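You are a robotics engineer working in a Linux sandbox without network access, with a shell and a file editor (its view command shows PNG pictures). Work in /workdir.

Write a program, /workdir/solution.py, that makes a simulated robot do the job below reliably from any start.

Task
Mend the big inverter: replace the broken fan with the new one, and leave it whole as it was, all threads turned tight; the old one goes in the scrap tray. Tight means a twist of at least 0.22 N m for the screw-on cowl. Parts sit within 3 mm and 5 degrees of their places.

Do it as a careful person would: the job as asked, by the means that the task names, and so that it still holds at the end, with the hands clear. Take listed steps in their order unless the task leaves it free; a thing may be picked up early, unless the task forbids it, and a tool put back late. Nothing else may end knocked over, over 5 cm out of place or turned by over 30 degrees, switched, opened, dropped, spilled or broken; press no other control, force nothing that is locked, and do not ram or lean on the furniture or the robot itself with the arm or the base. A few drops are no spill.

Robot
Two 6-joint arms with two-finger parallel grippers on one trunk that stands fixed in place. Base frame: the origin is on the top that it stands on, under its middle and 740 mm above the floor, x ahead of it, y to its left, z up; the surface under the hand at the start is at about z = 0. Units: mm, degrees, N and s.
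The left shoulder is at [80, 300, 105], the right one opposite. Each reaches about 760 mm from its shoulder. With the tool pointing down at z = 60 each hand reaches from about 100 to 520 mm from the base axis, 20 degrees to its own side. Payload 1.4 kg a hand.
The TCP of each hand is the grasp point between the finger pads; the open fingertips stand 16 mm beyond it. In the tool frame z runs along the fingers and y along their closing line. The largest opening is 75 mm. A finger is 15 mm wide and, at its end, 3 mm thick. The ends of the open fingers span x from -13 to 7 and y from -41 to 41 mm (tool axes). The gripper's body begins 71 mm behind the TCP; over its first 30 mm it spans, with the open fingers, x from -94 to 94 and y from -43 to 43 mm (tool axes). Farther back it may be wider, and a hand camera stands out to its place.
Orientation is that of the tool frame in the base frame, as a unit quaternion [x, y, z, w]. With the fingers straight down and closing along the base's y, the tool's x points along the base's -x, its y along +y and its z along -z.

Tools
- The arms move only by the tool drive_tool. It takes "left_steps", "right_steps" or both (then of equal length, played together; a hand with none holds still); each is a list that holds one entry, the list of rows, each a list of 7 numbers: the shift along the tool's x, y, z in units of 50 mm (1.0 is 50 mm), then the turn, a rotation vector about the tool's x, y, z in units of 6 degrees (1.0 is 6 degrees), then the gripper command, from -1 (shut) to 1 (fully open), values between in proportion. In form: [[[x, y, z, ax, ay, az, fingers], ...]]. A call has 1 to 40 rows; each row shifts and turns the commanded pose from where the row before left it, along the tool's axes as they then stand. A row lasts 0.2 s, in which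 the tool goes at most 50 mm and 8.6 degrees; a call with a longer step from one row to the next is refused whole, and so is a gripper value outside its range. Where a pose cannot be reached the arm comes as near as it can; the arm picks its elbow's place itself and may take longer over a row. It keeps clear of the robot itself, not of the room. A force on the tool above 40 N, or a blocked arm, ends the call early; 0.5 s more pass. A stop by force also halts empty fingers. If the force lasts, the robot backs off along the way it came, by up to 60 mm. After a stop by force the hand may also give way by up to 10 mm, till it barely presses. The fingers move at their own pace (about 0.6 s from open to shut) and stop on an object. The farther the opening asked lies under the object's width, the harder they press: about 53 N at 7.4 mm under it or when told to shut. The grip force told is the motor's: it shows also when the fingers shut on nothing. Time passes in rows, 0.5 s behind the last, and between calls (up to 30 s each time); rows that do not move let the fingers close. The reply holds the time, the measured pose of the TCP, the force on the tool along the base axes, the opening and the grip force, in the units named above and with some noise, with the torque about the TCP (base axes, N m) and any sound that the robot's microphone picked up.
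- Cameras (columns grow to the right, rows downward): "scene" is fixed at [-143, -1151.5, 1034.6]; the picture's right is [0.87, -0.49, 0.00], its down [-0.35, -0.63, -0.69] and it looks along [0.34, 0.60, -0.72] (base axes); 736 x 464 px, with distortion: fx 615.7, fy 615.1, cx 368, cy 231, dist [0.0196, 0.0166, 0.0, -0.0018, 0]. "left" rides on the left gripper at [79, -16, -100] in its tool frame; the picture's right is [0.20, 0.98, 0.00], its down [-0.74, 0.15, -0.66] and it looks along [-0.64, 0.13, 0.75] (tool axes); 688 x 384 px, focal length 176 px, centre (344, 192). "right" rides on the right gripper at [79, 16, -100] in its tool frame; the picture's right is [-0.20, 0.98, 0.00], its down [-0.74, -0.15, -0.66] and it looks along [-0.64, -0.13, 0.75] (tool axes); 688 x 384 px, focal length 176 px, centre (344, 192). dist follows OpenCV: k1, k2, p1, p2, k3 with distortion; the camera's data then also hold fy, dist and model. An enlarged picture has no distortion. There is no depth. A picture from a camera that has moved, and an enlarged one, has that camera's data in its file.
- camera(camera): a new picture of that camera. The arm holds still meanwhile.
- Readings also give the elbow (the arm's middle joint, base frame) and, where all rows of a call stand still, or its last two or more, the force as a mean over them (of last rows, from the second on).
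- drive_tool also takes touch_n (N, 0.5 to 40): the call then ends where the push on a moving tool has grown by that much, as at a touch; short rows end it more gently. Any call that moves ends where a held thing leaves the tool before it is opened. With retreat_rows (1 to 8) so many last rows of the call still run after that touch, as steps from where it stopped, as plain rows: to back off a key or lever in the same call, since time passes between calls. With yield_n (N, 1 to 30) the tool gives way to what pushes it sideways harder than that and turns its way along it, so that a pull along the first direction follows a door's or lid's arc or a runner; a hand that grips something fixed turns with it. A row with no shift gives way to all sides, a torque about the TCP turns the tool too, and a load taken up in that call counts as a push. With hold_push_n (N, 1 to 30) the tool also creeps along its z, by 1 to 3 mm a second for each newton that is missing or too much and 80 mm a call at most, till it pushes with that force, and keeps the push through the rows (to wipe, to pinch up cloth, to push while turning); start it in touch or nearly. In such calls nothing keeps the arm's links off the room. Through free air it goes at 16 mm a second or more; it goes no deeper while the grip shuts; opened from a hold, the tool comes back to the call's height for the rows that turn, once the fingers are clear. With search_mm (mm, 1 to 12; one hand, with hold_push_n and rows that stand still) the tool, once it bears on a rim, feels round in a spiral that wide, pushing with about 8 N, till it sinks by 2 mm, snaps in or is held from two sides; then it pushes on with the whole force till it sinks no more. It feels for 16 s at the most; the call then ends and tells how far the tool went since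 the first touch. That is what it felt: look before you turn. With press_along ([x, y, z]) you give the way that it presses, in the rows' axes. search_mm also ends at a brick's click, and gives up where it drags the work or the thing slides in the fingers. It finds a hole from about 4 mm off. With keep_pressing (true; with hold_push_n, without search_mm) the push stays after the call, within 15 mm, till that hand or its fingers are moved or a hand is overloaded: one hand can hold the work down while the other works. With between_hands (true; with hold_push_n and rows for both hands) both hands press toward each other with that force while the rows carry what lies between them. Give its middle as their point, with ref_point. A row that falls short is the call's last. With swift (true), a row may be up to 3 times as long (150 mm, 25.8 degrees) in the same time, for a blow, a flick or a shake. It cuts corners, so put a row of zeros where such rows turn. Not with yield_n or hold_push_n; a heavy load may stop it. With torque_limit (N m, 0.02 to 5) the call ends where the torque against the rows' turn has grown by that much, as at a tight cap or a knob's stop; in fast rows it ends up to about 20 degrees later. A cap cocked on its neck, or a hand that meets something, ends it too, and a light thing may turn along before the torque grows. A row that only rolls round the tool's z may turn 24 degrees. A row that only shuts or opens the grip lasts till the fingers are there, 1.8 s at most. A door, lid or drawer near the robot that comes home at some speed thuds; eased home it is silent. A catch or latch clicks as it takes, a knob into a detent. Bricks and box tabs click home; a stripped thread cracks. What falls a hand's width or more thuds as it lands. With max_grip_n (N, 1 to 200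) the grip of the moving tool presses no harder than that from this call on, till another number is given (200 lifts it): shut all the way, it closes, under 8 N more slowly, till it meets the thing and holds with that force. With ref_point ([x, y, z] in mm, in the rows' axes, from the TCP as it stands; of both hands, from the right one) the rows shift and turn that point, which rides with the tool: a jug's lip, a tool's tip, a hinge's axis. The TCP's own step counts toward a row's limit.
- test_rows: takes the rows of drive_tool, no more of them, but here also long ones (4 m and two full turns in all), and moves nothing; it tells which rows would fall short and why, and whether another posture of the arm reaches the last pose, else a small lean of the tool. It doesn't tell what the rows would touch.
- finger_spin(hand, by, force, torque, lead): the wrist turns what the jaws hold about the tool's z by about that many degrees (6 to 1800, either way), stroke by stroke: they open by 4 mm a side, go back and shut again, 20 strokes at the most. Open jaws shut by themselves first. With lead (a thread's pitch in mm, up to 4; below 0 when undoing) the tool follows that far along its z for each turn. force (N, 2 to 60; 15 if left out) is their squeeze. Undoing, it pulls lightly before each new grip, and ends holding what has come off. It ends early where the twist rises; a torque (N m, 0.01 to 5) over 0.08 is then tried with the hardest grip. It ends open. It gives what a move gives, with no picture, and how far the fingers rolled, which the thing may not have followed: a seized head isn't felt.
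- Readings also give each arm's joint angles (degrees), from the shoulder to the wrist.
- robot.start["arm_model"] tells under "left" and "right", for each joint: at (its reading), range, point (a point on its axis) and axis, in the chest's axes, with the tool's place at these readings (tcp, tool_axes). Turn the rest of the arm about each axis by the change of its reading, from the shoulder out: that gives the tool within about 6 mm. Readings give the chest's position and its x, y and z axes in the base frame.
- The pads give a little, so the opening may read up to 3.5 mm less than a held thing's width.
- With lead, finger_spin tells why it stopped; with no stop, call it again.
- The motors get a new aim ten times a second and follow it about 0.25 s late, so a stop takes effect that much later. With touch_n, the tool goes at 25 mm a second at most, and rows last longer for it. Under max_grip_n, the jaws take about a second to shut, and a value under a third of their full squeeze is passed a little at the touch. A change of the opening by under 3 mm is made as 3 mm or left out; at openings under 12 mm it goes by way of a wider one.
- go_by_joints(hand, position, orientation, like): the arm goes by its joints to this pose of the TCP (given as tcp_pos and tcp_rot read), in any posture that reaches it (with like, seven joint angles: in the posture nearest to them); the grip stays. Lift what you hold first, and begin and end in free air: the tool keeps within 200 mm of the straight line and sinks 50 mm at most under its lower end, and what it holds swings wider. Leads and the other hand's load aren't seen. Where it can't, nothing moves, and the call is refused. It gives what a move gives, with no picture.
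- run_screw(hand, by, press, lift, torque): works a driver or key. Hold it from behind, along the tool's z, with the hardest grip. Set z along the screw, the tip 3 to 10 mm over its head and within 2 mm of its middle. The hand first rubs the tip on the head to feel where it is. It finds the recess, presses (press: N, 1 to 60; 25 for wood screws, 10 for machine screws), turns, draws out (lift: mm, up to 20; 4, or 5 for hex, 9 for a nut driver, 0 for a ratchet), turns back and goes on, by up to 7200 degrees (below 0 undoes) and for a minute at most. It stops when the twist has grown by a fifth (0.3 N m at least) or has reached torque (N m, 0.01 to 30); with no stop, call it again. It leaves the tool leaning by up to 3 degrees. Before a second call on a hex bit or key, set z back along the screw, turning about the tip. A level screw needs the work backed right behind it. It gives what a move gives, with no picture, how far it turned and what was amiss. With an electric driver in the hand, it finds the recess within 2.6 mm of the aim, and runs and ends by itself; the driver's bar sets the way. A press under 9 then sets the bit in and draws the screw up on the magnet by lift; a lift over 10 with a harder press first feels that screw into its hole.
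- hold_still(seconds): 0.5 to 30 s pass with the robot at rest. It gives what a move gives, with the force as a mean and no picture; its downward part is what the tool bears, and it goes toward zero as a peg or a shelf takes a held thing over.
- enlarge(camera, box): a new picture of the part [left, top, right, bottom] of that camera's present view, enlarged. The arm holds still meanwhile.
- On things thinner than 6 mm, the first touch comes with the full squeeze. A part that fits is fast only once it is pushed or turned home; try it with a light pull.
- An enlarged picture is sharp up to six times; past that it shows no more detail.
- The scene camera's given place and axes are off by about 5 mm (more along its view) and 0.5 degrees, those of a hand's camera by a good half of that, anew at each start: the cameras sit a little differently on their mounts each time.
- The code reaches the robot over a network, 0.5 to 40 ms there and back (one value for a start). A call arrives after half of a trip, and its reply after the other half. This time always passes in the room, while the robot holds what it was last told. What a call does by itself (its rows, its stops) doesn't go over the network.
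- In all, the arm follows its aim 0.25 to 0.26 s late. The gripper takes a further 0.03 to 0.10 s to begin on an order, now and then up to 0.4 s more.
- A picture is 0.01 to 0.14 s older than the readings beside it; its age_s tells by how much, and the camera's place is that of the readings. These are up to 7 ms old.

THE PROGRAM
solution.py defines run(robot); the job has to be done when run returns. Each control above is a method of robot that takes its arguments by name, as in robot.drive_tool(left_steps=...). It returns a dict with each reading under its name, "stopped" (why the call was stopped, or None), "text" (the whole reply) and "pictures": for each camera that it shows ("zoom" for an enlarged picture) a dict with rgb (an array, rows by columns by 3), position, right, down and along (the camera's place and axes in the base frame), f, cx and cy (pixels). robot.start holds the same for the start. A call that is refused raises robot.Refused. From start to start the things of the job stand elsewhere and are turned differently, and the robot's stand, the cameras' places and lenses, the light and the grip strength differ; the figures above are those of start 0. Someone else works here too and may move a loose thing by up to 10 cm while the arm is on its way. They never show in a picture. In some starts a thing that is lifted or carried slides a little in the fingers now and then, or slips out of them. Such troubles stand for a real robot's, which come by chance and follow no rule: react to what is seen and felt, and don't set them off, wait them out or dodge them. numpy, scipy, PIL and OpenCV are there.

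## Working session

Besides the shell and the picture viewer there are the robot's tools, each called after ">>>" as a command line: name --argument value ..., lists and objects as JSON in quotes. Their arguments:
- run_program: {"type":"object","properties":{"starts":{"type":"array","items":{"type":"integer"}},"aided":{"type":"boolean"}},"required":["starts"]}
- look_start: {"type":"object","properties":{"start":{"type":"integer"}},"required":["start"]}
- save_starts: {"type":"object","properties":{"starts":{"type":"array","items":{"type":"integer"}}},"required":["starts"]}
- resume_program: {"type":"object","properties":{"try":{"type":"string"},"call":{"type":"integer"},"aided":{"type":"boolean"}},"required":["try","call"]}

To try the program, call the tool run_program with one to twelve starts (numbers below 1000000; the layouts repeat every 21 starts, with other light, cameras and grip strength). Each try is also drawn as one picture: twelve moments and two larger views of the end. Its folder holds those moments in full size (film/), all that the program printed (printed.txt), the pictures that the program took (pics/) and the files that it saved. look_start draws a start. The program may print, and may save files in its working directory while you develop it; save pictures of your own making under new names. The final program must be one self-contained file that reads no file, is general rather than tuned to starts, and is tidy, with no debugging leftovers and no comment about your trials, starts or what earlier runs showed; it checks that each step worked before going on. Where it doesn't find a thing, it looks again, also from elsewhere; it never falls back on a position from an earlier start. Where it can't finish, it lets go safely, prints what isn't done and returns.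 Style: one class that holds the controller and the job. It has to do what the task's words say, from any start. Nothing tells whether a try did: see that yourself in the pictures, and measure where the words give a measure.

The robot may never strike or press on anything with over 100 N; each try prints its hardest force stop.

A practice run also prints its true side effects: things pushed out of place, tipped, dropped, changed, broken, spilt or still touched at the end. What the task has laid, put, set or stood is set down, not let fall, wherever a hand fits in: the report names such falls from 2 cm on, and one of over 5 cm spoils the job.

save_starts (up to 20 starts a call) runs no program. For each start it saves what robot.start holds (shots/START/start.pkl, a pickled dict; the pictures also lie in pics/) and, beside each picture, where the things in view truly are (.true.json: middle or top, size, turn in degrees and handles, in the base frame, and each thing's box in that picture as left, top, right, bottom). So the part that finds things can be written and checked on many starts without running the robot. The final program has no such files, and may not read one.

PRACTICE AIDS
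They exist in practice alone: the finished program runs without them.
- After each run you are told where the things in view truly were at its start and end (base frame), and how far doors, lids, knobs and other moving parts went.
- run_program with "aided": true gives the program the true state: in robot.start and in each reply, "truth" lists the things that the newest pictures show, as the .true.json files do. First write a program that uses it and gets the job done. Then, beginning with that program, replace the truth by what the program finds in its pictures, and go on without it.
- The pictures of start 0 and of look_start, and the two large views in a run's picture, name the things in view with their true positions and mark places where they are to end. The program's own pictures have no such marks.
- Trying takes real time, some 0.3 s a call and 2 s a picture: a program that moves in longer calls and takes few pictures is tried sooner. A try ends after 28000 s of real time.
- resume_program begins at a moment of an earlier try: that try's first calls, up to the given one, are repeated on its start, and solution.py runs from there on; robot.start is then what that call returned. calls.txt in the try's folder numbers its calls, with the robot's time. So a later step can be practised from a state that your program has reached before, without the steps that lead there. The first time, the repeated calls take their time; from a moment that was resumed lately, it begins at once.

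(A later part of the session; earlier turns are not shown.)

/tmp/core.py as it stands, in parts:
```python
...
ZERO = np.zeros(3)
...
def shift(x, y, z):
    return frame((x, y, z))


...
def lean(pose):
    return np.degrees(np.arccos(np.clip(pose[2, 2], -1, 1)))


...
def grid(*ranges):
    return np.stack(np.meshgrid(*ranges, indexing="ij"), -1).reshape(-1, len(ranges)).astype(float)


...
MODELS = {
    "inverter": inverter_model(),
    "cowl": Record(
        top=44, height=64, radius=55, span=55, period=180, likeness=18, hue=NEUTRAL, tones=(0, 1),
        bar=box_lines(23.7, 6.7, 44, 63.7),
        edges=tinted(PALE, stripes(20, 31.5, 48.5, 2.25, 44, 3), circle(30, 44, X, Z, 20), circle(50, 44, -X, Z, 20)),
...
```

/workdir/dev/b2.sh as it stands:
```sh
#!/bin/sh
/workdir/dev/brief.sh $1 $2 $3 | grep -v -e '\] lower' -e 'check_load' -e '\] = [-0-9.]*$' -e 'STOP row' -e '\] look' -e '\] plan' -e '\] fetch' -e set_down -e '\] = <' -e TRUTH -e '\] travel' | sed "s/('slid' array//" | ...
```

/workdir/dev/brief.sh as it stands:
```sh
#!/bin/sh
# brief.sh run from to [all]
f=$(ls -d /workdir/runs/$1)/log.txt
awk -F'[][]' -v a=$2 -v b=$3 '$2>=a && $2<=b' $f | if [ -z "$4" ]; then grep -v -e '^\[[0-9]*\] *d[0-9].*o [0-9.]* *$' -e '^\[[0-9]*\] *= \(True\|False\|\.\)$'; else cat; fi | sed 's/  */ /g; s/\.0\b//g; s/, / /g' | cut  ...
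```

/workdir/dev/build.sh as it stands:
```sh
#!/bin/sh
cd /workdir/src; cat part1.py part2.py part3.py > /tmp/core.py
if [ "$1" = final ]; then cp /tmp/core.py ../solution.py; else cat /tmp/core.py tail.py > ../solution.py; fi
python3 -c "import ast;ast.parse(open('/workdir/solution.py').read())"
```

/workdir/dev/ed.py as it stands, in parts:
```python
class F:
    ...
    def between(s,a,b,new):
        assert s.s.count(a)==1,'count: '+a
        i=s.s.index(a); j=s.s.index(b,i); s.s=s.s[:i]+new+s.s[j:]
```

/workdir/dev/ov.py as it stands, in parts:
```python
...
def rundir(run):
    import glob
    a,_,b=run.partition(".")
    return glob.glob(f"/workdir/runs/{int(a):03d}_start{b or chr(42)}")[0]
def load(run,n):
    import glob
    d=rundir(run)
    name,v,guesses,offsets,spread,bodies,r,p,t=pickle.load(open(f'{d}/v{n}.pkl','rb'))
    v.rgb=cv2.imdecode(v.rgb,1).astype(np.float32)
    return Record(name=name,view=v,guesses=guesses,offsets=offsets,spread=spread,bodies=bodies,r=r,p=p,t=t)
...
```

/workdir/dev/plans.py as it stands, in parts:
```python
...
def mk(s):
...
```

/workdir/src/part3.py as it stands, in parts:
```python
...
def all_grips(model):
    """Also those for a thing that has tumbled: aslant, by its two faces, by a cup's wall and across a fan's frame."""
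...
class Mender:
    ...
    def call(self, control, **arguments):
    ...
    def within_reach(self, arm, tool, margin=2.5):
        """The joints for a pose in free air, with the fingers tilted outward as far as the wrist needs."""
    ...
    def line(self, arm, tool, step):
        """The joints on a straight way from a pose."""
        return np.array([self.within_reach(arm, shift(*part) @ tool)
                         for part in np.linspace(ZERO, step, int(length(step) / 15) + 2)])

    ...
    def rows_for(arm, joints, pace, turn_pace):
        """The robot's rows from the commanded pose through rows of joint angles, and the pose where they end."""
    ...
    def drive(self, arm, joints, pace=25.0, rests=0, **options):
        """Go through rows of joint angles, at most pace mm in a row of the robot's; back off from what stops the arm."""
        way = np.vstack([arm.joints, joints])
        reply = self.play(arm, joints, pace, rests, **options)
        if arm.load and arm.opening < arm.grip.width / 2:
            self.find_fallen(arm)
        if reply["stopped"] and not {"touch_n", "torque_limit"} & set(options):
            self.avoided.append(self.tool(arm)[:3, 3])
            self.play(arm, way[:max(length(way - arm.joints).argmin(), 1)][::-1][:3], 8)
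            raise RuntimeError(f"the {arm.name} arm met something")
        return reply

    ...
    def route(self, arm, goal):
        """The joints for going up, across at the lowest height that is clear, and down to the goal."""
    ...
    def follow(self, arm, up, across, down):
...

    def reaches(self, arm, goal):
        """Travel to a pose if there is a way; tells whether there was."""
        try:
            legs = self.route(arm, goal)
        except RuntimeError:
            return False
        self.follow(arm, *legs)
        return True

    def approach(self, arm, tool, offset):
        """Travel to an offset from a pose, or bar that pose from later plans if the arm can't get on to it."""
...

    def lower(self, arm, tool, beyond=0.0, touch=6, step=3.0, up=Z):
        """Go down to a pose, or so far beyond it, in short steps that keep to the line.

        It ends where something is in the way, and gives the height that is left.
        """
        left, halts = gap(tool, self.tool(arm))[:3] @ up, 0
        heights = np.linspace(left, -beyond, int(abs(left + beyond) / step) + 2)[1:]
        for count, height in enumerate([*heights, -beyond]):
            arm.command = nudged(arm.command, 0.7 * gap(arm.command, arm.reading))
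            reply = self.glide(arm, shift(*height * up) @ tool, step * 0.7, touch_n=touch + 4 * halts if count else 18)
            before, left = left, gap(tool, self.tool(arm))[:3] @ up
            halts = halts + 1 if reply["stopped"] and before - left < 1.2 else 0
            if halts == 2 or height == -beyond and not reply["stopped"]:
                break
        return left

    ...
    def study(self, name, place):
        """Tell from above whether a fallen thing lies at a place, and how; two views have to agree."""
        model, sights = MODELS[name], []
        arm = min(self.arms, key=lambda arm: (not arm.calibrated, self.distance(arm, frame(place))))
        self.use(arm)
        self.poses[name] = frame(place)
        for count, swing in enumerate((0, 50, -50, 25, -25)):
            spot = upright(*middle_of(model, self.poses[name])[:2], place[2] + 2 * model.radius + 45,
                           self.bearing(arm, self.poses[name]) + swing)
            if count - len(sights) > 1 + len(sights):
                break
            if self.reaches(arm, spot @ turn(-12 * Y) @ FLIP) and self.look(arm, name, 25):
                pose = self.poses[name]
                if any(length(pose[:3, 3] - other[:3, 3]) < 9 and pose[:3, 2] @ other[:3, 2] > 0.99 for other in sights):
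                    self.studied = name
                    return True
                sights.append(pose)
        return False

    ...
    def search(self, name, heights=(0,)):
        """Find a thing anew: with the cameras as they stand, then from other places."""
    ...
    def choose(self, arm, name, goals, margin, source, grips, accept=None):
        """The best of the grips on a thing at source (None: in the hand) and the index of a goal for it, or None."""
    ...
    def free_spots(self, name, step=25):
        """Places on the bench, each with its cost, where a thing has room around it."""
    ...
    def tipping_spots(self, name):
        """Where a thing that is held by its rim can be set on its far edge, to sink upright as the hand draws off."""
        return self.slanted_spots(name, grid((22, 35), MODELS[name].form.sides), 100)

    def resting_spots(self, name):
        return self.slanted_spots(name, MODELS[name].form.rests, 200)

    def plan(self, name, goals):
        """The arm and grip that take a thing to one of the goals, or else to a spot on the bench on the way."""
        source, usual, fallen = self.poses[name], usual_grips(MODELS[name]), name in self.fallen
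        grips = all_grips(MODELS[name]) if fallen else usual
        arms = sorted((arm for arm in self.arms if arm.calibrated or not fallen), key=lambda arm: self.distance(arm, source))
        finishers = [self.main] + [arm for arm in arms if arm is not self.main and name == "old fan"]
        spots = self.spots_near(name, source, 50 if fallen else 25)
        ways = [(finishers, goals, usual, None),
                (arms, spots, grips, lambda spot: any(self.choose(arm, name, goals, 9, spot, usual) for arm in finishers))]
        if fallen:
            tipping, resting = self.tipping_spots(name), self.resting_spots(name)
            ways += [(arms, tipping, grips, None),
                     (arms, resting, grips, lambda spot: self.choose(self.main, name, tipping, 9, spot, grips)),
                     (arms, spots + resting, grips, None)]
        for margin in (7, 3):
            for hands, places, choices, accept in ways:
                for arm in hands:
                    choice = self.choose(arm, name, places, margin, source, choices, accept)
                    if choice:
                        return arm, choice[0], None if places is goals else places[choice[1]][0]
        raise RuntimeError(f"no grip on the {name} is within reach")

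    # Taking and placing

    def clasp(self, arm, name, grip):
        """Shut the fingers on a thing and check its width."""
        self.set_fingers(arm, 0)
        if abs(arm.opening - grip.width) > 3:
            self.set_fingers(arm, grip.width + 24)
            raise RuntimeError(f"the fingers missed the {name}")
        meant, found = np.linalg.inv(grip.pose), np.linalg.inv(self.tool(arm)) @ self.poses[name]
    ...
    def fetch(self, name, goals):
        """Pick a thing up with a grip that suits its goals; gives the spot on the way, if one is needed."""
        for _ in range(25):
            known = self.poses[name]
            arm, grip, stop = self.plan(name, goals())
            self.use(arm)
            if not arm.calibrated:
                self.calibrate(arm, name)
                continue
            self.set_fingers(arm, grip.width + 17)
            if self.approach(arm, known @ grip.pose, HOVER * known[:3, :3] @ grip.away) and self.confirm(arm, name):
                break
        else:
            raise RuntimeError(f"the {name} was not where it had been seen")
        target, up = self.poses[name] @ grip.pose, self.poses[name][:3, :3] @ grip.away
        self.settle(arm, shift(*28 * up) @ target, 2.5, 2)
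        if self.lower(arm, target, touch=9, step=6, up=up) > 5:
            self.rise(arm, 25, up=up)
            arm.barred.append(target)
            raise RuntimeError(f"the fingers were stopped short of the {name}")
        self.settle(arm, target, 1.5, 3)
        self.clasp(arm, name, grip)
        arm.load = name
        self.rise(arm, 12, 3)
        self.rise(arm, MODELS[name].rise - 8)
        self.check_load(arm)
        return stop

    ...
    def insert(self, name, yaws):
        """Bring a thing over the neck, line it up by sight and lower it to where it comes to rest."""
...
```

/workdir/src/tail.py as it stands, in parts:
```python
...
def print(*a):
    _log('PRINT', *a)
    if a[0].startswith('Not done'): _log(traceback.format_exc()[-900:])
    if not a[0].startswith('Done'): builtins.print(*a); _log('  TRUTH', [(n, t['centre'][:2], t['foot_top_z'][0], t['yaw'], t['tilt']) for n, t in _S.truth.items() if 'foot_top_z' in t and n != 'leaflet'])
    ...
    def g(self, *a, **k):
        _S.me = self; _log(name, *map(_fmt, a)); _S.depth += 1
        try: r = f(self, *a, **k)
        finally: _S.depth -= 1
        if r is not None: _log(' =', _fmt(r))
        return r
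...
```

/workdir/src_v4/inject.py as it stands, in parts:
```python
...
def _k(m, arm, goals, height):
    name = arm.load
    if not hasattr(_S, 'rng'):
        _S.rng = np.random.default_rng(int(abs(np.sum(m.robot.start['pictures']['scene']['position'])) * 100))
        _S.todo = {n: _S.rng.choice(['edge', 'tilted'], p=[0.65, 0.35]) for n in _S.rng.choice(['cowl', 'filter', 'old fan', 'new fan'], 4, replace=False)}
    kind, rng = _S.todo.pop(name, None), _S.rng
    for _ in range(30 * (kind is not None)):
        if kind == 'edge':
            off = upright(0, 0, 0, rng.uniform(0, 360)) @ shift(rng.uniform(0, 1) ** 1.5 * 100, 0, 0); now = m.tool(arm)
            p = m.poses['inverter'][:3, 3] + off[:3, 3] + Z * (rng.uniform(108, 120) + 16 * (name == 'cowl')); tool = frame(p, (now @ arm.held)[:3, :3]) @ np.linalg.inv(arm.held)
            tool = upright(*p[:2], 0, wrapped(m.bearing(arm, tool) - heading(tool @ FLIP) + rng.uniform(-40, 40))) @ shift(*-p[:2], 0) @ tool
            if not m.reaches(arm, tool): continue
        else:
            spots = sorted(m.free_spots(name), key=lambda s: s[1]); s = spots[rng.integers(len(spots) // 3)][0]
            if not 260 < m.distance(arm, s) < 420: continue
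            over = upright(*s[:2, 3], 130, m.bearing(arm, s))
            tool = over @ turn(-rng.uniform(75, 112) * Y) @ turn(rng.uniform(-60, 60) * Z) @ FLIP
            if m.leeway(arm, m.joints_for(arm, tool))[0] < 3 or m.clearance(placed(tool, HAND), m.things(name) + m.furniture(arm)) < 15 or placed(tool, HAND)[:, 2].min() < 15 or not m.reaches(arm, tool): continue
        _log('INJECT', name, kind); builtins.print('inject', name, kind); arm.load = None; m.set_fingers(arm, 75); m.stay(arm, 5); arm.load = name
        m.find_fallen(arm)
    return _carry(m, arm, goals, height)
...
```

```bash
cd /workdir; dev/brief.sh 036_start77 352 365 all | cut -c1-210 | tail -24; echo; dev/brief.sh 036_start90 317 325 all | cut -c1-170; echo; dev/b2.sh 036_start86 311 480 150 | grep -v -e ' v[0-9]* ' -e search -e study -e 'lower'| head -64
```

```text
[352] d25 <232.8 298.7 203.5 y-1.1 l14.9> e [ 2.6 -0.4 -1.5 0.1 -0.9 -0.6] F [1.7 0.1 1.5] Tz -0.01 o 75 
[353] d1 <230.1 301 204.1 y-0.2 l13.8> e [ 0.1 1.2 -0.9 -0.1 0.1 -0. ] F [-1.9 -1.1 -2.4] Tz -0.02 o 75 
[354] d5 <275.9 -199.6 204.3 y24.9 l11.1> e [-5.2 -2.5 -1.1 -0.2 0.9 -0. ] F [-1.9 -2.2 -3.5] Tz 0.07 o 30.1 
[355] d1 <281.5 -196.2 205.9 y25 l11.7> e [ 0.5 0.6 0.6 -0. 0.4 0.1] F [0.6 0.6 -0.5] Tz 0.05 o 30.1 
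[356] d7 <282.6 -196.9 113.6 y24.7 l11.5> e [ 2. -0.9 0.4 -0.4 0.4 -0.6] F [0.3 1.1 2.2] Tz -0.05 o 30.1 
[356] look right new fan 25
[357] t61 new fan FAIL truth ([142 -276 20] 146)
[357] = False
[358] d9 <288.5 -199.1 112.8 y72.6 l11.6> e [ 6.9 -0.7 -0.8 -0.5 -0.9 -2.2] F [4 1.9 1.3] Tz -0.06 o 30.1 
[359] d1 <282.7 -197.3 114 y75.7 l11.9> e [ 1.4 0.3 1. -0. -0.2 0.9] F [4 1.6 1.8] Tz -0.09 o 30.1 
[359] look right new fan 25
[360] t62 new fan FAIL truth ([142 -276 20] 146)
[360] = False
[360] = False
[360] study new fan [ 156. -300. 0.]
[361] d2 <282.1 -197 129.2 y77.1 l12.3> e [-0.6 0.2 -0.7 0.3 -0.2 1.3] F [-0.5 0.5 -2.9] Tz -0.06 o 30.1 
[362] d17 <159.7 -301.2 130.4 y3.3 l12.3> e [ 3.8 -2.6 0.5 0.5 -0.3 2.9] F [0.8 0.3 2.4] Tz 0.03 o 30.1 
[363] d2 <159.3 -301.5 130.2 y2.6 l12.2> e [ 3.4 -3. 17.2 0.5 -0.2 2.3] F [1.3 0.9 1.4] Tz 0.02 o 30.1 ["right hand out of reach approached as far as the arm can: row 1 (row 1: the arm would
[364] d3 <158.5 -301.5 129.7 y2.6 l12.3> e [ 2.6 -2.3 16.7 0.6 -0.3 2.7] F [1.6 -0.9 1.8] Tz 0.06 o 30.1 ["right hand out of reach approached as far as the arm can: row 1 (row 1: the arm wou
[365] d3 <158.4 -301.5 129.3 y2.5 l12> e [ 2.5 -2.6 16.3 0.7 -0.1 2.3] F [0.2 0.8 1.8] Tz 0.02 o 30.1 ["right hand out of reach approached as far as the arm can: row 1 (row 1: the arm would 

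[317] t48 filter OK [ 493.2 -305.3 25.8] lean 113 axis [ 0.9 0.1 -0.4] truth ([487 -309 17] 180)
[317] = False
[318] d1 <456.4 -274.9 75 y43.6 l0.7> e [-1. -0. -0.8 -0.1 0.4 -0.1] F [5.5 0 1.7] Tz 0.05 o 21.1 
[318] lower right <457.7 -275.5 47.9 y43.6 l0.9>
[319] d2 <455 -276 68.1 y43.2 l0.6> e [-2.5 -0.2 -1.3 -0.1 0.6 -0.4] F [8.3 0.8 1.4] Tz 0.02 o 21.1 
[320] d2 <457.9 -275.6 65.9 y43.2 l1> e [ 0.3 0.6 1.7 0.1 -0.1 -0.3] F [3 0.9 1.5] Tz 0.03 o 21.1 
[321] d2 <457.8 -275.6 59.9 y43.2 l1> e [ 0.2 0.1 1.2 0. -0.1 -0.4] F [0.6 0 2.1] Tz 0 o 21.1 
[322] d2 <457.9 -275.6 54.5 y43.2 l1> e [ 0.3 0.3 1.3 -0.1 -0.2 -0.3] F [-1.3 -0.1 1.6] Tz -0.03 o 21.1 
[323] d2 <457.5 -275.7 48 y43.2 l1> e [-0.3 0.9 0.2 0. -0.2 -0.2] F [-0.3 -0.3 1.4] Tz -0.02 o 21.1 
[323] = 0.19
[323] clasp right filter grip(w4 c25 phi180)
[324] d1 <457.8 -275.6 47.8 y43.2 l1> e [ 0.1 0.6 -0. 0. -0.2 -0.2] F [-1.8 -0.7 1.1] Tz -0.08 o 1.6 
[325] d4 <460.7 -275.3 57.7 y43.2 l1.4> e [ 2.9 0.2 -2.2 0.1 -0.5 0. ] F [-7 -1 -1.4] Tz -0.03 o 1.6 
[325] find_fallen right

[311] t52 filter OK [ 388.4 -357.1 22.1] lean 179 axis [ 0. -0. -1.] truth ([389 -356 17] 180)
[311] PRINT Setback: the filter slipped out of the hand.
[311] = (right grip(w4 c35 phi155) <433.9 -349.8 35.7 y180 l24>)
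[312] approach right <382.4 -399.9 44.2 y-2 l25.5> [-0.3 0.1 32. ]
[317] t53 filter OK [ 389.2 -356.2 19.1] lean 180 axis [-0. -0. -1.] truth ([389 -356 17] 180)
[323] clasp right filter grip(w4 c35 phi155)
[327] approach right <413.1 -385.3 49.5 y-27 l12.4> [ 0. 0. 72.]
[332] put right <433.9 -349.8 35.7 y180 l24>
[352] t56 filter OK [ 431.5 -351.1 23.2] lean 158 axis [-0.4 0.1 -0.9] truth ([432 -351 18] 157)
[352] = (right grip(w4 c35 phi155) <433.9 -349.8 35.7 y180 l24>)
[353] approach right <411.1 -385.3 51 y-35.6 l9> [11.4 -3.3 29.7]
[358] t57 filter OK [ 431.8 -352.6 22.6] lean 158 axis [-0.4 0. -0.9] truth ([432 -351 18] 157)
[362] t58 filter OK [ 432.7 -351.4 23.7] lean 159 axis [-0.4 0.1 -0.9] truth ([432 -351 18] 157)
[365] t59 filter OK [ 431.5 -351.6 24. ] lean 158 axis [-0.4 0.1 -0.9] truth ([432 -351 18] 157)
[365] = (right grip(w4 c35 phi155) <433.9 -349.8 35.7 y0 l24>)
[366] approach right <431.9 -312.4 52.6 y4.2 l10.1> [11.5 -3.7 29.7]
[371] t60 filter OK [ 432.3 -350.4 23.6] lean 158 axis [-0.4 0.1 -0.9] truth ([432 -351 18] 157)
[377] clasp right filter grip(w4 c35 phi155)
[380] find_fallen right
[387] t61 filter OK [ 430.5 -333.8 21.9] lean 179 axis [ 0. -0. -1.] truth ([430 -334 17] 180)
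[390] t62 filter OK [ 429.2 -334.7 23. ] lean 179 axis [-0. -0. -1.] truth ([430 -334 17] 180)
[390] PRINT Setback: the filter slipped out of the hand.
[390] = (right grip(w4 c35 phi155) <433.9 -349.8 35.4 y-90 l24>)
[391] approach right <423.3 -377.1 45.8 y-2 l24.6> [ 0.2 0.5 32. ]
[396] t63 filter OK [ 428.7 -333.3 19.5] lean 179 axis [ 0. -0. -1.] truth ([430 -334 17] 180)
[403] clasp right filter grip(w4 c35 phi155)
[405] find_fallen right
[415] t64 filter OK [ 430.4 -333.1 22.3] lean 179 axis [-0. -0. -1.] truth ([431 -333 17] 180)
[417] t65 filter OK [ 430.1 -334.5 23.1] lean 180 axis [-0. -0. -1.] truth ([431 -333 17] 180)
[417] PRINT Setback: the filter slipped out of the hand.
[417] = (right grip(w4 c35 phi155) <433.9 -349.8 35.4 y90 l24>)
[418] approach right <422.5 -376.9 45.5 y-4.4 l24.8> [ 0.1 0.2 32. ]
[423] t66 filter FAIL truth ([360 -386 17] 180)
[429] clasp right filter grip(w4 c35 phi155)
[431] PRINT Setback: the fingers missed the filter.
[431] = (right grip(w4 c35 phi155) <433.9 -349.8 35.4 y90 l24>)
[432] approach right <422.5 -376.9 45.5 y-4.4 l24.8> [ 0.1 0.2 32. ]
[438] t67 filter FAIL truth ([360 -386 17] 180)
[442] t68 filter FAIL truth ([360 -386 17] 180)
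[445] t69 filter FAIL truth ([360 -386 17] 180)
[448] t70 filter OK [ 360.1 -385.4 22.2] lean 179 axis [ 0. -0. -1.] truth ([360 -386 17] 180)
[451] t71 filter OK [ 358.8 -387. 22.8] lean 179 axis [-0. -0. -1.] truth ([360 -386 17] 180)
[451] = (right grip(w4 c35 phi155) <433.9 -349.8 35.4 y-90 l24>)
[452] approach right <325.9 -414.5 45.4 y-44 l25> [ 0.3 0.3 32. ]
[457] t72 filter OK [ 359. -386.1 21.1] lean 177 axis [ 0. -0.1 -1. ] truth ([360 -386 17] 180)
[464] clasp right filter grip(w4 c35 phi155)
[468] approach right <432.3 -392.8 41.4 y-0 l0.9> [ 0. 0. 72.]
[470] find_fallen right
[477] t74 filter OK [ 335.2 -426.2 22.8] lean 157 axis [ 0.4 0.1 -0.9] truth ([335 -427 18] 157)
[480] t75 filter OK [ 333.7 -427.4 23.7] lean 157 axis [ 0.4 0.1 -0.9] truth ([335 -427 18] 157)
[480] PRINT Setback: the filter slipped out of the hand.
[480] = (right grip(w4 c35 phi155) <433.9 -349.8 35.4 y90 l24>)
```

```bash
cd /workdir; sed -i 's|if arm.load and arm.opening < arm.grip.width / 2:|if arm.load and arm.opening < arm.grip.width / 5:|' src/part3.py; dev/build.sh; cat dev/rt.py; cat > dev/st.py <<'E'
import sys,glob,pickle; sys.path.insert(0,'/workdir/dev')
from plans import *
def state(run,n):
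    d=rundir(run); s=int(d.split('start')[1]); m=mk(s%21)
    k=max(int(f.split('state')[1][:-4]) for f in glob.glob(d+'/state*.pkl') if int(f.split('state')[1][:-4])<=n)
    vars(m).update(pickle.load(open(f'{d}/state{k}.pkl','rb'))); return m
def show(m,name,goals):
    try: a,g,stop=m.plan(name,goals)
    except RuntimeError as e: return print('  ',e)
    print('  ',a.name,'w',g.width,'phi',round(180-lean(g.pose)),'stop',None if stop is None else (stop[:3,3].round(),round(lean(stop)),stop[:3,2].round(1))); return stop
E
python3 - <<'E'
import sys; sys.path.insert(0,'/workdir/dev')
from st import *
m=state('36.86',311); m.fallen={'filter'}; print({k:v[:3,3].round() for k,v in m.poses.items()}, m.avoided, len(m.main.barred))
m.poses['filter']=load('36.86',53).r
for i in range(3):
    s=show(m,'filter',m.free_spots('filter')); m.poses['filter']=s
    if lean(s)<40: break
print('actual'); m.poses['filter']=load('36.86',56).r; show(m,'filter',m.free_spots('filter'))
G=all_grips(MODELS['filter'])
for mg in (9,7,3): print(mg, m.choose(m.main,'filter',m.tipping_spots('filter'),mg,m.poses['filter'],G) is not None)
E
```

```text
import sys,os; os.environ['OMP_NUM_THREADS']='1'; os.environ['OPENBLAS_NUM_THREADS']='1'; sys.path.insert(0,'/workdir/dev')
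from plans import *
ATT={'cowl':[(155,0),(90,None),(180,0)],'filter':[(180,0),(157,None)],'new fan':[(90,0),(90,90),(146,90),(127,0),(-1,None)]}
def job(a):
    s,name,k,seed=a; rng=np.random.default_rng(seed); m=mk(s); m.main.calibrated=True; mod=MODELS[name]; tilt,roll=ATT[name][k]; neck=m.poses['inverter'][:3,3]
    m.poses.pop(name,None); pts=np.vstack([p.corners for p in mod.solids])
    if name=='cowl' and tilt==155: roll=90
    for _ in range(3000):
        R=turn(rng.uniform(0,360)*Z)@turn((tilt if tilt>0 else rng.uniform(20,100))*Y)@turn((rng.uniform(0,360) if roll is None else roll)*Z)
        if tilt<0: p=frame(neck+[0,0,90+lean(R)*.08]-R[:3,2]*12.5)@R; break
        p=frame(neck+[*rng.uniform(-260,260,2),-placed(R,pts)[:,2].min()])@R
        if m.clearance(placed(p,pts),m.things()+m.furniture(m.main))>5 and 170<m.distance(m.main,p)<480 and p[0,3]>100 and not m.on_inverter(middle_of(mod,p),20): break
    m.poses[name]=p; m.fallen={name}; out=[]; t0=time.time(); d=m.distance(m.main,p)
    for _ in range(5):
        try: arm,g,stop=m.plan(name,m.free_spots(name))
        except RuntimeError: return name,k,0,f'{s}/{seed} r{d:.0f} '+' '.join(out)+' NOGRIP',time.time()-t0
        out.append(f'w{g.width}>{0 if stop is None else lean(stop):.0f}')
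        if stop is None or lean(stop)<45: return name,k,1,' '.join(out),time.time()-t0
        m.poses[name]=stop
    return name,k,0,f'{s}/{seed} '+' '.join(out),time.time()-t0
if __name__=='__main__':
    from multiprocessing import Pool; from collections import Counter
    N=int(sys.argv[1]); jobs=[(i*2%21,n,k,i*100+k) for n in (sys.argv[2:] or ATT) for k in range(len(ATT[n])) for i in range(N)]
    with Pool(2) as P: res=P.map(job,jobs,1)
    for key in sorted({r[:2] for r in res}):
        R=[r for r in res if r[:2]==key]; print(key[0],ATT[key[0]][key[1]],sum(r[2] for r in R),'/',len(R),f'max {max(r[4] for r in R):.0f}s',dict(Counter(r[3] for r in R if r[2])),[r[3][:34] for r in R if not r[2]][:4])
{'cowl': array([198.,  48.,   2.]), 'inverter': array([ 359., -203.,    1.]), 'tray': array([ 437., -522.,    0.]), 'new fan': array([450.,  51.,   0.])} [] 0
   right w 4 phi 155 stop (array([ 434., -353.,   36.]), 156, array([-0.4,  0. , -0.9]))
   right w 19 phi 90 stop (array([ 425., -353.,   25.]), 35, array([0.6, 0. , 0.8]))
actual
   right w 4 phi 155 stop (array([ 434., -353.,   36.]), 156, array([-0.4,  0. , -0.9]))
9 False
7 False
3 True
```

```bash
cd /workdir; dev/brief.sh 036_start85 154 171 all | grep -v -e TRUTH -e ' = [TF]' | cut -c1-175 | tail -24; echo; dev/brief.sh 036_start80 352 360 all | grep -v TRUTH| cut -c1-175 | tail -12; echo;  dev/brief.sh 036_start80 378 385 | grep -v TRUTH| cut -c1-205 | tail -12; echo; dev/brief.sh 036_start89 390 398 all | grep -v TRUTH| cut -c1-175 | tail -12
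```

```text
[156] grip_cowl 1
[157] d1 <315.9 -223.9 234.8 y70 l19.6> e [-0.9 -0.8 -0. -0.2 0.3 1.2] F [0.4 -0.5 -0.5] Tz -0.02 o 75 
[157] travel right <313.6 -221.7 189 y-16.5 l20.1>
[158] d15 <309.5 -220.8 235 y-13.5 l20.9> e [-3.9 0.3 0.1 0.5 0.9 3.3] F [-1.6 -2 -3.7] Tz 0.06 o 75 
[159] d4 <307.6 -221.8 188.7 y-14.2 l18.6> e [-5.7 -0.6 -0.1 0.1 1.4 2.1] F [3.9 1.2 2.5] Tz 0.06 o 75 
[160] d1 <314.7 -220.3 189.5 y-15.9 l20.4> e [ 1.5 0.4 0.4 0.3 -0.5 0.5] F [0.2 -0.8 1.8] Tz 0.07 o 75 
[160] look right cowl
[161] v30 cowl OK <317.2 -222.6 91.9 y73.6 l0.1> 0.88 130 truth ([317 -221] 92 -107 0)
[161] lower right <313.9 -221.6 156.8 y-16.3 l20>
[162] d2 <314.6 -220.9 185.2 y-16.5 l20.3> e [ 0.9 0.2 1. 0.2 -0.4 -0.2] F [1.2 0.4 2.6] Tz 0.04 o 75 
[163] d2 <314.7 -220.8 178.4 y-16.5 l20> e [ 0.8 0.9 -0.2 0.2 -0. -0.1] F [3.3 1.6 2.3] Tz 0.05 o 75 
[164] d2 <313.3 -221.3 172.4 y-16.5 l19.9> e [-0.5 0. -0.8 0. 0.1 -0.1] F [3.4 2.1 1.7] Tz 0.06 o 75 
[165] d2 <314.3 -221.7 167.5 y-16.4 l20.2> e [ 0.3 0.3 -0.2 -0.2 -0.1 -0. ] F [3.8 1.1 2.4] Tz -0.02 o 75 
[166] d2 <314 -221.3 162 y-16.3 l20.2> e [ 0.1 0.2 -0.3 -0.2 -0.1 -0. ] F [3.2 0.7 2.4] Tz 0.02 o 75 
[167] d2 <314.3 -221.2 157 y-16.4 l20.1> e [ 0.7 -0.6 0.3 -0.2 0. -0.4] F [3 0.8 3.1] Tz 0.01 o 75 
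[167] = 0.26
[167] clasp right cowl grip(w48 c9 phi20)
[168] d1 <314.6 -221.8 156.8 y-16.5 l20.3> e [ 0.7 -0.5 0.1 -0.4 -0.2 -0.2] F [6 3 6.3] Tz -0.08 o 47.4 
[168] twist 79.21
[169] d14 <335.3 -212.7 160.1 y20.8 l25.2> e [ 21. 12.2 1.7 2.9 -5.6 -42.2] F [0 -2.5 -7.2] Tz 0.13 o 13.2 STOP row 9 the held thing left the tool; the comma 
[170] d6 <334.3 -219.5 159.9 y5.8 l24.9> e [20.7 3.6 2.3 1. -4.8 -0.3] F [7.9 -4.1 -9.2] Tz 0.16 o 13 
[170] PRINT Setback: the right arm met something.
[171] d1 <303.4 -224.8 154.8 y4.6 l17.6> e [-31.2 -4.8 -4.1 -0.9 7.3 -1.3] F [1.7 -0.2 -1.5] Tz 0.02 o 29.1 
[171] grip_cowl 1

[355] set_down left <230 -10 0 y30 l0>
[356] d6 <381.9 174.9 168.4 y-42.1 l11.5> e [ 3.3 -1.5 -1.2 -0.4 -1.1 -0. ] F [-5.6 2.8 -4.8] Tz -0.05 o 35.3 
[357] d15 <323.2 -186.7 164 y-77.9 l37> e [ 2.1 2. -5.6 1.2 0.3 0. ] F [2.5 -3.6 0.9] Tz -0.08 o 35.3 
[358] d1 <321 -187.8 165.7 y-78 l37.9> e [ 0.8 1.3 -3.9 0.3 0.1 -0.1] F [3.1 -4.4 0.1] Tz -0.09 o 35.3 
[358] lower left <319.9 -189.3 161.6 y-77.7 l37.2>
[359] d2 <322.3 -192.6 168.2 y-78.1 l38.8> e [ 2.2 -3.5 6.5 -1.4 -0.7 -0.1] F [-3.9 7.9 -4.1] Tz -0.07 o 35.3 
[359] = 6.60
[360] d3 <323.2 -194.6 189.1 y-78.8 l42.1> e [ 1.3 -1.8 0.9 -0.3 -0.1 0.1] F [-0.1 -0.2 -1.6] Tz -0.09 o 35.3 
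[360] PRINT Setback: something is in the way of the left hand.
[360] insert new fan ((0 0) (180 0))
[360] set_down left
[360] approach left <229.3 -8.4 45 y-59.8 l10.1> [ 0. 0. 72.]

[379] d2 <229.5 -8.5 46.9 y-59.8 l10.4> e [-0.1 -0.3 4.5 -0.2 -0.1 -0.1] F [-3.4 6.2 -0.3] Tz 0.01 o 35.3 STOP row 2 the force on the tool changed by as much 
[380] d3 <229.4 -8.4 46.8 y-59.7 l10.5> e [-0.1 -0.2 10.2 -0.2 -0.2 -0. ] F [-1.4 2.2 2.1] Tz -0.01 o 35.3 STOP row 3 the force on the tool changed by as much 
[380] = 1.84
[383] look left new fan 18
[384] v63 new fan OK <229.8 -10 2.5 y30.1 l0> 0.83 101 truth ([234 -10] 0 31 0)
[384] PRINT Setback: the grip did not suit the goal.
[384] insert new fan ((0 0) (180 0))
[384] fetch new fan .
[384] plan new fan ((<348.8 -185 58 y-110.8 l0.3> 0) (<348.8 -185 58 y69.2 l0.3> 0))
[384] = (right grip(w12 c1 phi10) None)
[384] travel left <229.9 300 205 y0 l12>

[392] d3 <129.4 25 41.8 y0.7 l70.1> e [-1. 2.8 8.2 2.1 -0.7 0.6] F [2.3 -1.9 6.9] Tz 0.07 o 24 
[393] d3 <129.4 26.8 39.7 y0.6 l71.1> e [-0.4 4.1 12. 3.1 -0.1 0.6] F [1.7 -3.8 7] Tz 0.03 o 24 
[394] d4 <128.7 27.6 37.8 y0.7 l71.9> e [-0.8 4.9 16. 3.9 -0.4 0.6] F [-0.9 -2 4.3] Tz 0.04 o 24 
[395] d5 <128.1 28.8 40.4 y1.1 l72.5> e [-0.7 5.9 24.5 4.5 -0.3 0.9] F [2.2 1.7 -5.5] Tz 0.05 o 24 STOP row 2 the force on the tool changed by as muc 
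[396] d7 <128.2 29.9 39.7 y1.2 l73.4> e [-1.7 7.2 23.8 5.4 -0.5 1.2] F [2.8 0.8 -5.8] Tz 0.08 o 24 STOP row 7 the force on the tool changed by as muc 
[396] = 3.52
[397] d1 <128.2 29.9 39.7 y1.2 l73.4> e [-0. -0. -0. -0. 0. 0.] F [2.5 1.5 -4.8] Tz 0.05 o 24 
[398] d1 <127.9 29.5 38.9 y1.2 l72.8> e [-0.3 -0.4 -1. -0.6 0.3 0.1] F [0.5 0.6 -6.2] Tz 0.04 o 40.1 
[398] PRINT Setback: a pose is beyond the right arm.
[398] fetch old fan .
[398] plan old fan .
[398] = (right grip(w36 c9 phi20) None)
```

```bash
cd /workdir; cat > /tmp/e.py <<'E'
import sys; sys.path.insert(0,'/workdir/dev')
from ed import F
with F('part3.py') as f:
    f.between('    def reaches(','    def lower(','''    def approach(self, arm, tool, offset=ZERO):
        """Travel to an offset from a pose, or bar that pose from later plans if the arm can't get on to it."""
        arm.barred.append(tool)
        try:
            legs = self.route(arm, shift(*offset) @ tool)
            joints = np.vstack([*legs, self.line(arm, tool, offset)[::-1]])
            beside = [self.within_reach(arm, shift(*step) @ tool, 0.8) for step in grid((-9, 9), (-9, 9), [0])]
            rows = self.rows_for(arm, np.vstack([joints[::-(len(joints) // 30 + 1)][::-1], beside]), np.inf, np.inf)[0]
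            if "fall short" in self.call("test_rows", **{f"{arm.name}_steps": [rows]})["text"]:
                return False
        except RuntimeError:
            return False
        self.follow(arm, *legs)
        arm.barred.pop()
        return True

''')
    f.between('''        if fallen:
            tipping, resting''','''    # Taking and placing''','''        trials = [(margin, way) for margin in (7, 3) for way in ways]
        if fallen:
            tipping, resting = self.tipping_spots(name), self.resting_spots(name)
            ways = [(arms, tipping, grips, None),
                    (arms, resting, grips, lambda spot: self.choose(self.main, name, tipping, 9, spot, grips)),
                    (arms, spots + resting, grips, None)]
            trials += [(margin, way) for way in ways for margin in (7, 3)]
        for margin, (hands, places, choices, accept) in trials:
            for arm in hands:
                choice = self.choose(arm, name, places, margin, source, choices, accept)
                if choice:
                    return arm, choice[0], None if places is goals else places[choice[1]][0]
        for arm in self.arms:
            arm.barred.clear()
        self.search(name)
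        raise RuntimeError(f"no grip on the {name} is within reach")

''')
s=open('/workdir/src/part3.py').read(); print(s.count('self.reaches(')); open('/workdir/src/part3.py','w').write(s.replace('self.reaches(','self.approach('))
s=open('/workdir/src/inject.py').read(); open('/workdir/src/inject.py','w').write(s.replace('m.reaches(','m.approach('))
E
python3 /tmp/e.py; grep -n "self.search(" src/part3.py; grep -n "def search" -A14 src/part3.py | head -16
```

```text
3
570:            self.search(name, (known[2, 3],))
609:        self.search(name)
730:        self.search(name)
763:            self.search(name, (0, 55, 88) if name == "old fan" else (0, 88))
829:            self.search(name)
912:            self.search("cowl", (88,))
989:        self.search("cowl", (MODELS["cowl"].seat,))
995:            self.search(name)
1034:                    self.search("tray")
481:    def search(self, name, heights=(0,)):
482-        """Find a thing anew: with the cameras as they stand, then from other places."""
483-        last, was_fitted = self.poses.get(name), self.at_neck(name) is not None
484-        if name in self.fallen or not any(self.check_place(arm, name, place, last) for arm in self.lookouts(last)
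485-                                          for place in self.likely_places(arm, name, heights, last)[:3]):
486-            if last is None or name == "tray" or "inverter" not in self.poses:
487-                raise RuntimeError(f"the {name} was not found")
488-            self.fallen.add(name)
489-            return self.search_fallen(name, last)
490-        if was_fitted and self.at_neck(name) is None and self.poses[name][2, 3] > 40:
491-            self.find_inverter(self.poses["inverter"], 110)
492-
493:    def search_fallen(self, name, last):
494-        neck, below, studied = self.poses["inverter"][:3, 3] + 80 * Z, middle_of(MODELS[name], last) * (1, 1, 0), []
495-        first = neck if length((below - neck)[:2]) < 45 else below + 88 * Z * self.on_inverter(below, 0)
496-        for arm in self.lookouts(last):
```

```bash
cd /workdir; dev/build.sh; python3 dev/rt.py 3 2>&1 | cut -c1-220
```

```text
cowl (155, 0) 3 / 3 max 1s {'w4>156 w44>35': 1, 'w4>156 w44>22': 1, 'w44>35': 1} []
cowl (90, None) 3 / 3 max 0s {'w44>22': 1, 'w44>35': 1, 'w14>0': 1} []
cowl (180, 0) 3 / 3 max 2s {'w4>156 w44>35': 3} []
filter (180, 0) 3 / 3 max 2s {'w4>156 w19>35': 3} []
filter (157, None) 3 / 3 max 2s {'w4>156 w19>35': 2, 'w19>35': 1} []
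new fan (90, 0) 3 / 3 max 0s {'w25>22': 1, 'w60>35': 1, 'w60>22': 1} []
new fan (90, 90) 3 / 3 max 0s {'w25>22': 1, 'w36>0': 1, 'w25>35': 1} []
new fan (146, 90) 3 / 3 max 1s {'w60>90 w36>0': 1, 'w60>146 w25>35': 2} []
new fan (127, 0) 3 / 3 max 1s {'w60>127 w25>22': 1, 'w60>35': 1, 'w25>35': 1} []
new fan (-1, None) 3 / 3 max 0s {'w60>22': 1, 'w25>35': 1, 'w25>22': 1} []
```

>>> run_program --starts '[91,92,93,94,95,96,97,98,99,100,101,102]' --aided true

```text
start 91: the program ran to its end; ended at 640 s after 513 calls; force stops 0; side effects: none; picture: runs/037_start91/film.png
truly, at the start (base frame, mm): big inverter middle [323.0, -196.0, 49.0], turned -158.0 degrees; new fan middle [133.0, 89.0, 21.0], turned -63.0 degrees; screw-on cowl middle [282.0, -213.0, 118.0], turned -154.0 degrees; mend scrap top [210.0, -457.0, 4.0], turned -124.0 degrees; leaflet middle [657.0, -190.0, 203.0], turned -91.0 degrees; scrap tray middle [210.0, -457.0, 15.0], turned -124.0 degrees
truly, at the end (base frame, mm): big inverter middle [323.0, -196.0, 49.0], turned -157.0 degrees; screw-on cowl middle [282.0, -213.0, 118.0], turned -158.0 degrees; broken fan middle [210.0, -457.0, 25.0], turned 131.0 degrees; mend scrap top [210.0, -457.0, 4.0], turned -124.0 degrees; scrap tray middle [210.0, -457.0, 15.0], turned -124.0 degrees; leaflet middle [657.0, -190.0, 203.0], turned -91.0 degrees
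Setback: the old fan slipped out of the hand.

start 92: the program ran to its end; ended at 645 s after 524 calls; force stops 1, the hardest at 40 N; side effects: none; picture: runs/037_start92/film.png
truly, at the start (base frame, mm): big inverter middle [243.0, -153.0, 49.0], turned -78.0 degrees; new fan middle [460.0, 61.0, 21.0], turned -74.0 degrees; screw-on cowl middle [252.0, -197.0, 118.0], turned -77.0 degrees; mend scrap top [435.0, -467.0, 4.0], turned -127.0 degrees; scrap tray middle [435.0, -467.0, 15.0], turned -127.0 degrees; leaflet middle [658.0, -163.0, 203.0], turned -92.0 degrees
truly, at the end (base frame, mm): big inverter middle [243.0, -153.0, 49.0], turned -78.0 degrees; new fan middle [252.0, -197.0, 76.0], turned -77.0 degrees; screw-on cowl middle [252.0, -197.0, 118.0], turned 144.0 degrees; broken fan middle [439.0, -471.0, 25.0], turned -128.0 degrees; mend scrap top [435.0, -467.0, 4.0], turned -127.0 degrees; scrap tray middle [435.0, -467.0, 15.0], turned -127.0 degrees; leaflet middle [658.0, -163.0, 203.0], turned -92.0 degrees

start 93: the program ran to its end; ended at 1206 s after 953 calls; force stops 1, the hardest at 48 N; side effects: none; picture: runs/037_start93/film.png
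truly, at the start (base frame, mm): big inverter middle [344.0, -149.0, 49.0], turned -96.0 degrees; new fan middle [99.0, 9.0, 21.0], turned 87.0 degrees; screw-on cowl middle [339.0, -194.0, 118.0], turned -88.0 degrees; mend scrap top [297.0, -566.0, 4.0], turned -53.0 degrees; scrap tray middle [297.0, -566.0, 15.0], turned -53.0 degrees; leaflet middle [645.0, -235.0, 203.0], turned -93.0 degrees
truly, at the end (base frame, mm): big inverter middle [313.0, -158.0, 49.0], turned -53.0 degrees; screw-on cowl middle [340.0, -194.0, 119.0], turned 156.0 degrees; broken fan middle [297.0, -566.0, 25.0], turned -54.0 degrees; mend scrap top [297.0, -566.0, 4.0], turned -53.0 degrees; leaflet middle [645.0, -235.0, 203.0], turned -93.0 degrees; scrap tray middle [297.0, -566.0, 15.0], turned -53.0 degrees
Setback: the cowl slipped out of the hand.
Setback: the inverter was not where it had been.
Setback: the right arm met something.
Setback: the filter did not go in.
Setback: the inverter was not where it had been.

start 94: the program ran to its end; ended at 1228 s after 730 calls; force stops 0; side effects: none; picture: runs/037_start94/film.png
truly, at the start (base frame, mm): big inverter middle [277.0, -156.0, 49.0], turned -162.0 degrees; new fan middle [299.0, 188.0, 21.0], turned -85.0 degrees; screw-on cowl middle [234.0, -170.0, 118.0], turned -162.0 degrees; mend scrap top [422.0, -478.0, 4.0], turned -72.0 degrees; scrap tray middle [422.0, -478.0, 15.0], turned -72.0 degrees; leaflet middle [646.0, -137.0, 203.0], turned -89.0 degrees
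truly, at the end (base frame, mm): big inverter middle [277.0, -156.0, 49.0], turned -162.0 degrees; dust filter middle [356.0, -321.0, 17.0], turned 151.0 degrees; new fan middle [318.0, 202.0, 21.0], turned -73.0 degrees; screw-on cowl middle [227.0, 26.0, 32.0], turned -119.0 degrees; broken fan middle [424.0, -478.0, 25.0], turned 108.0 degrees; mend scrap top [422.0, -478.0, 4.0], turned -72.0 degrees; leaflet middle [650.0, -135.0, 203.0], turned -88.0 degrees
Setback: the new fan was not found.

start 95: the program ran to its end; ended at 624 s after 509 calls; force stops 0; side effects: none; picture: runs/037_start95/film.png
truly, at the start (base frame, mm): big inverter middle [402.0, 321.0, 49.0], turned -89.0 degrees; new fan middle [190.0, 200.0, 21.0], turned 48.0 degrees; screw-on cowl middle [403.0, 276.0, 118.0], turned -89.0 degrees; mend scrap top [414.0, -150.0, 4.0], turned -72.0 degrees; scrap tray middle [414.0, -150.0, 15.0], turned -72.0 degrees
truly, at the end (base frame, mm): big inverter middle [402.0, 321.0, 49.0], turned -89.0 degrees; screw-on cowl middle [403.0, 276.0, 118.0], turned -89.0 degrees; broken fan middle [407.0, -139.0, 25.0], turned -148.0 degrees; mend scrap top [415.0, -150.0, 4.0], turned -72.0 degrees; scrap tray middle [415.0, -150.0, 15.0], turned -72.0 degrees; leaflet middle [650.0, 179.0, 203.0], turned -89.0 degrees

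start 96: the program ran to its end; ended at 603 s after 482 calls; force stops 0; side effects: none; picture: runs/037_start96/film.png
truly, at the start (base frame, mm): big inverter middle [359.0, -201.0, 49.0], turned -92.0 degrees; new fan middle [121.0, -170.0, 21.0], turned 103.0 degrees; screw-on cowl middle [358.0, -246.0, 118.0], turned -83.0 degrees; mend scrap top [296.0, -593.0, 4.0], turned -76.0 degrees; scrap tray middle [296.0, -593.0, 15.0], turned -76.0 degrees
truly, at the end (base frame, mm): big inverter middle [359.0, -201.0, 49.0], turned -92.0 degrees; screw-on cowl middle [358.0, -246.0, 118.0], turned -78.0 degrees; broken fan middle [298.0, -595.0, 25.0], turned 104.0 degrees; mend scrap top [296.0, -593.0, 4.0], turned -76.0 degrees; scrap tray middle [296.0, -593.0, 15.0], turned -76.0 degrees; leaflet middle [654.0, -362.0, 203.0], turned -90.0 degrees

start 97: the program ran to its end; ended at 619 s after 523 calls; force stops 0; side effects: none; picture: runs/037_start97/film.png
truly, at the start (base frame, mm): big inverter middle [280.0, -311.0, 49.0], turned -124.0 degrees; new fan middle [309.0, -71.0, 21.0], turned -132.0 degrees; screw-on cowl middle [255.0, -348.0, 118.0], turned -124.0 degrees; mend scrap top [227.0, -573.0, 4.0], turned -55.0 degrees; leaflet middle [649.0, -361.0, 203.0], turned -87.0 degrees; scrap tray middle [227.0, -573.0, 15.0], turned -55.0 degrees
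truly, at the end (base frame, mm): big inverter middle [281.0, -311.0, 49.0], turned -124.0 degrees; screw-on cowl middle [255.0, -348.0, 118.0], turned -109.0 degrees; broken fan middle [225.0, -571.0, 25.0], turned -145.0 degrees; mend scrap top [227.0, -573.0, 4.0], turned -55.0 degrees; scrap tray middle [227.0, -573.0, 15.0], turned -55.0 degrees; leaflet middle [649.0, -361.0, 203.0], turned -87.0 degrees

start 98: the program ran to its end; ended at 1051 s after 539 calls; force stops 0; side effects: none; picture: runs/037_start98/film.png
truly, at the start (base frame, mm): big inverter middle [358.0, -151.0, 49.0], turned -91.0 degrees; new fan middle [298.0, 196.0, 21.0], turned 77.0 degrees; screw-on cowl middle [358.0, -196.0, 118.0], turned -91.0 degrees; mend scrap top [365.0, -539.0, 4.0], turned -119.0 degrees; scrap tray middle [365.0, -539.0, 15.0], turned -119.0 degrees; leaflet middle [657.0, -87.0, 203.0], turned -93.0 degrees
truly, at the end (base frame, mm): big inverter middle [358.0, -151.0, 49.0], turned -91.0 degrees; dust filter middle [358.0, -196.0, 102.0], turned -91.0 degrees; new fan middle [298.0, 196.0, 21.0], turned 77.0 degrees; screw-on cowl middle [244.0, -455.0, 32.0], turned -104.0 degrees; mend scrap top [365.0, -539.0, 4.0], turned -119.0 degrees; scrap tray middle [365.0, -539.0, 15.0], turned -119.0 degrees
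Setback: the cowl slipped out of the hand.
Setback: the cowl could not be set aside.
Setback: no room to set the cowl down.
Setback: no room to set the cowl down.
Setback: no room to set the cowl down.
Setback: no room to set the cowl down.
Setback: no room to set the cowl down.
Not done (no room to set the cowl down): take the cowl off, take the filter out, scrap the old fan, fit the new fan, put the filter back, screw the cowl on tight.
Setback: no room to set the cowl down.
Setback: no room to set the cowl down.
Setback: no room to set the cowl down.
Setback: a pose is beyond the right arm.
Setback: a pose is beyond the right arm.
The right hand stays where it is: a pose is beyond the right arm.

start 99: the program ran to its end; ended at 594 s after 498 calls; force stops 0; side effects: none; picture: runs/037_start99/film.png
truly, at the start (base frame, mm): big inverter middle [422.0, -299.0, 49.0], turned -94.0 degrees; new fan middle [396.0, -97.0, 21.0], turned -176.0 degrees; screw-on cowl middle [420.0, -344.0, 118.0], turned -94.0 degrees; mend scrap top [225.0, -608.0, 4.0], turned -117.0 degrees; scrap tray middle [225.0, -608.0, 15.0], turned -117.0 degrees
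truly, at the end (base frame, mm): big inverter middle [422.0, -299.0, 49.0], turned -94.0 degrees; screw-on cowl middle [420.0, -344.0, 118.0], turned -94.0 degrees; broken fan middle [224.0, -608.0, 25.0], turned -117.0 degrees; mend scrap top [225.0, -608.0, 4.0], turned -117.0 degrees; scrap tray middle [225.0, -608.0, 15.0], turned -117.0 degrees; leaflet middle [656.0, -277.0, 203.0], turned -90.0 degrees

start 100: the program ran to its end; ended at 600 s after 500 calls; force stops 0; side effects: none; picture: runs/037_start100/film.png
truly, at the start (base frame, mm): big inverter middle [339.0, 321.0, 49.0], turned -53.0 degrees; new fan middle [314.0, 627.0, 21.0], turned -174.0 degrees; screw-on cowl middle [366.0, 285.0, 118.0], turned -53.0 degrees; mend scrap top [307.0, -79.0, 4.0], turned -75.0 degrees; scrap tray middle [307.0, -79.0, 15.0], turned -75.0 degrees; leaflet middle [645.0, 218.0, 203.0], turned -92.0 degrees
truly, at the end (base frame, mm): big inverter middle [339.0, 321.0, 49.0], turned -53.0 degrees; new fan middle [366.0, 285.0, 76.0], turned 127.0 degrees; screw-on cowl middle [366.0, 285.0, 118.0], turned -99.0 degrees; broken fan middle [309.0, -80.0, 25.0], turned -60.0 degrees; mend scrap top [307.0, -79.0, 4.0], turned -75.0 degrees; scrap tray middle [307.0, -79.0, 15.0], turned -75.0 degrees; leaflet middle [645.0, 218.0, 203.0], turned -92.0 degrees

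start 101: the program ran to its end; ended at 1138 s after 661 calls; force stops 0; side effects: none; picture: runs/037_start101/film.png
truly, at the start (base frame, mm): big inverter middle [362.0, -145.0, 49.0], turned -111.0 degrees; new fan middle [376.0, 176.0, 21.0], turned 48.0 degrees; screw-on cowl middle [346.0, -187.0, 118.0], turned -111.0 degrees; mend scrap top [333.0, -451.0, 4.0], turned -124.0 degrees; scrap tray middle [333.0, -451.0, 15.0], turned -124.0 degrees; leaflet middle [654.0, -52.0, 203.0], turned -93.0 degrees
truly, at the end (base frame, mm): big inverter middle [362.0, -145.0, 49.0], turned -111.0 degrees; dust filter middle [346.0, -187.0, 102.0], turned -111.0 degrees; new fan middle [376.0, 176.0, 21.0], turned 48.0 degrees; screw-on cowl middle [178.0, 56.0, 32.0], turned 23.0 degrees; mend scrap top [333.0, -451.0, 4.0], turned -124.0 degrees
Setback: the cowl slipped out of the hand.
Setback: the cowl could not be set aside.

start 102: the program ran to its end; ended at 603 s after 481 calls; force stops 0; side effects: none; picture: runs/037_start102/film.png
truly, at the start (base frame, mm): big inverter middle [298.0, -240.0, 49.0], turned -133.0 degrees; new fan middle [181.0, -28.0, 21.0], turned 113.0 degrees; screw-on cowl middle [267.0, -273.0, 118.0], turned -133.0 degrees; mend scrap top [229.0, -643.0, 4.0], turned -109.0 degrees; leaflet middle [633.0, -240.0, 203.0], turned -90.0 degrees; scrap tray middle [229.0, -643.0, 15.0], turned -109.0 degrees
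truly, at the end (base frame, mm): big inverter middle [298.0, -240.0, 49.0], turned -133.0 degrees; screw-on cowl middle [267.0, -273.0, 118.0], turned -178.0 degrees; broken fan middle [230.0, -646.0, 25.0], turned 160.0 degrees; mend scrap top [229.0, -643.0, 4.0], turned -109.0 degrees; scrap tray middle [229.0, -643.0, 15.0], turned -109.0 degrees; leaflet middle [633.0, -240.0, 203.0], turned -90.0 degrees
Setback: the new fan slipped out of the hand.
```

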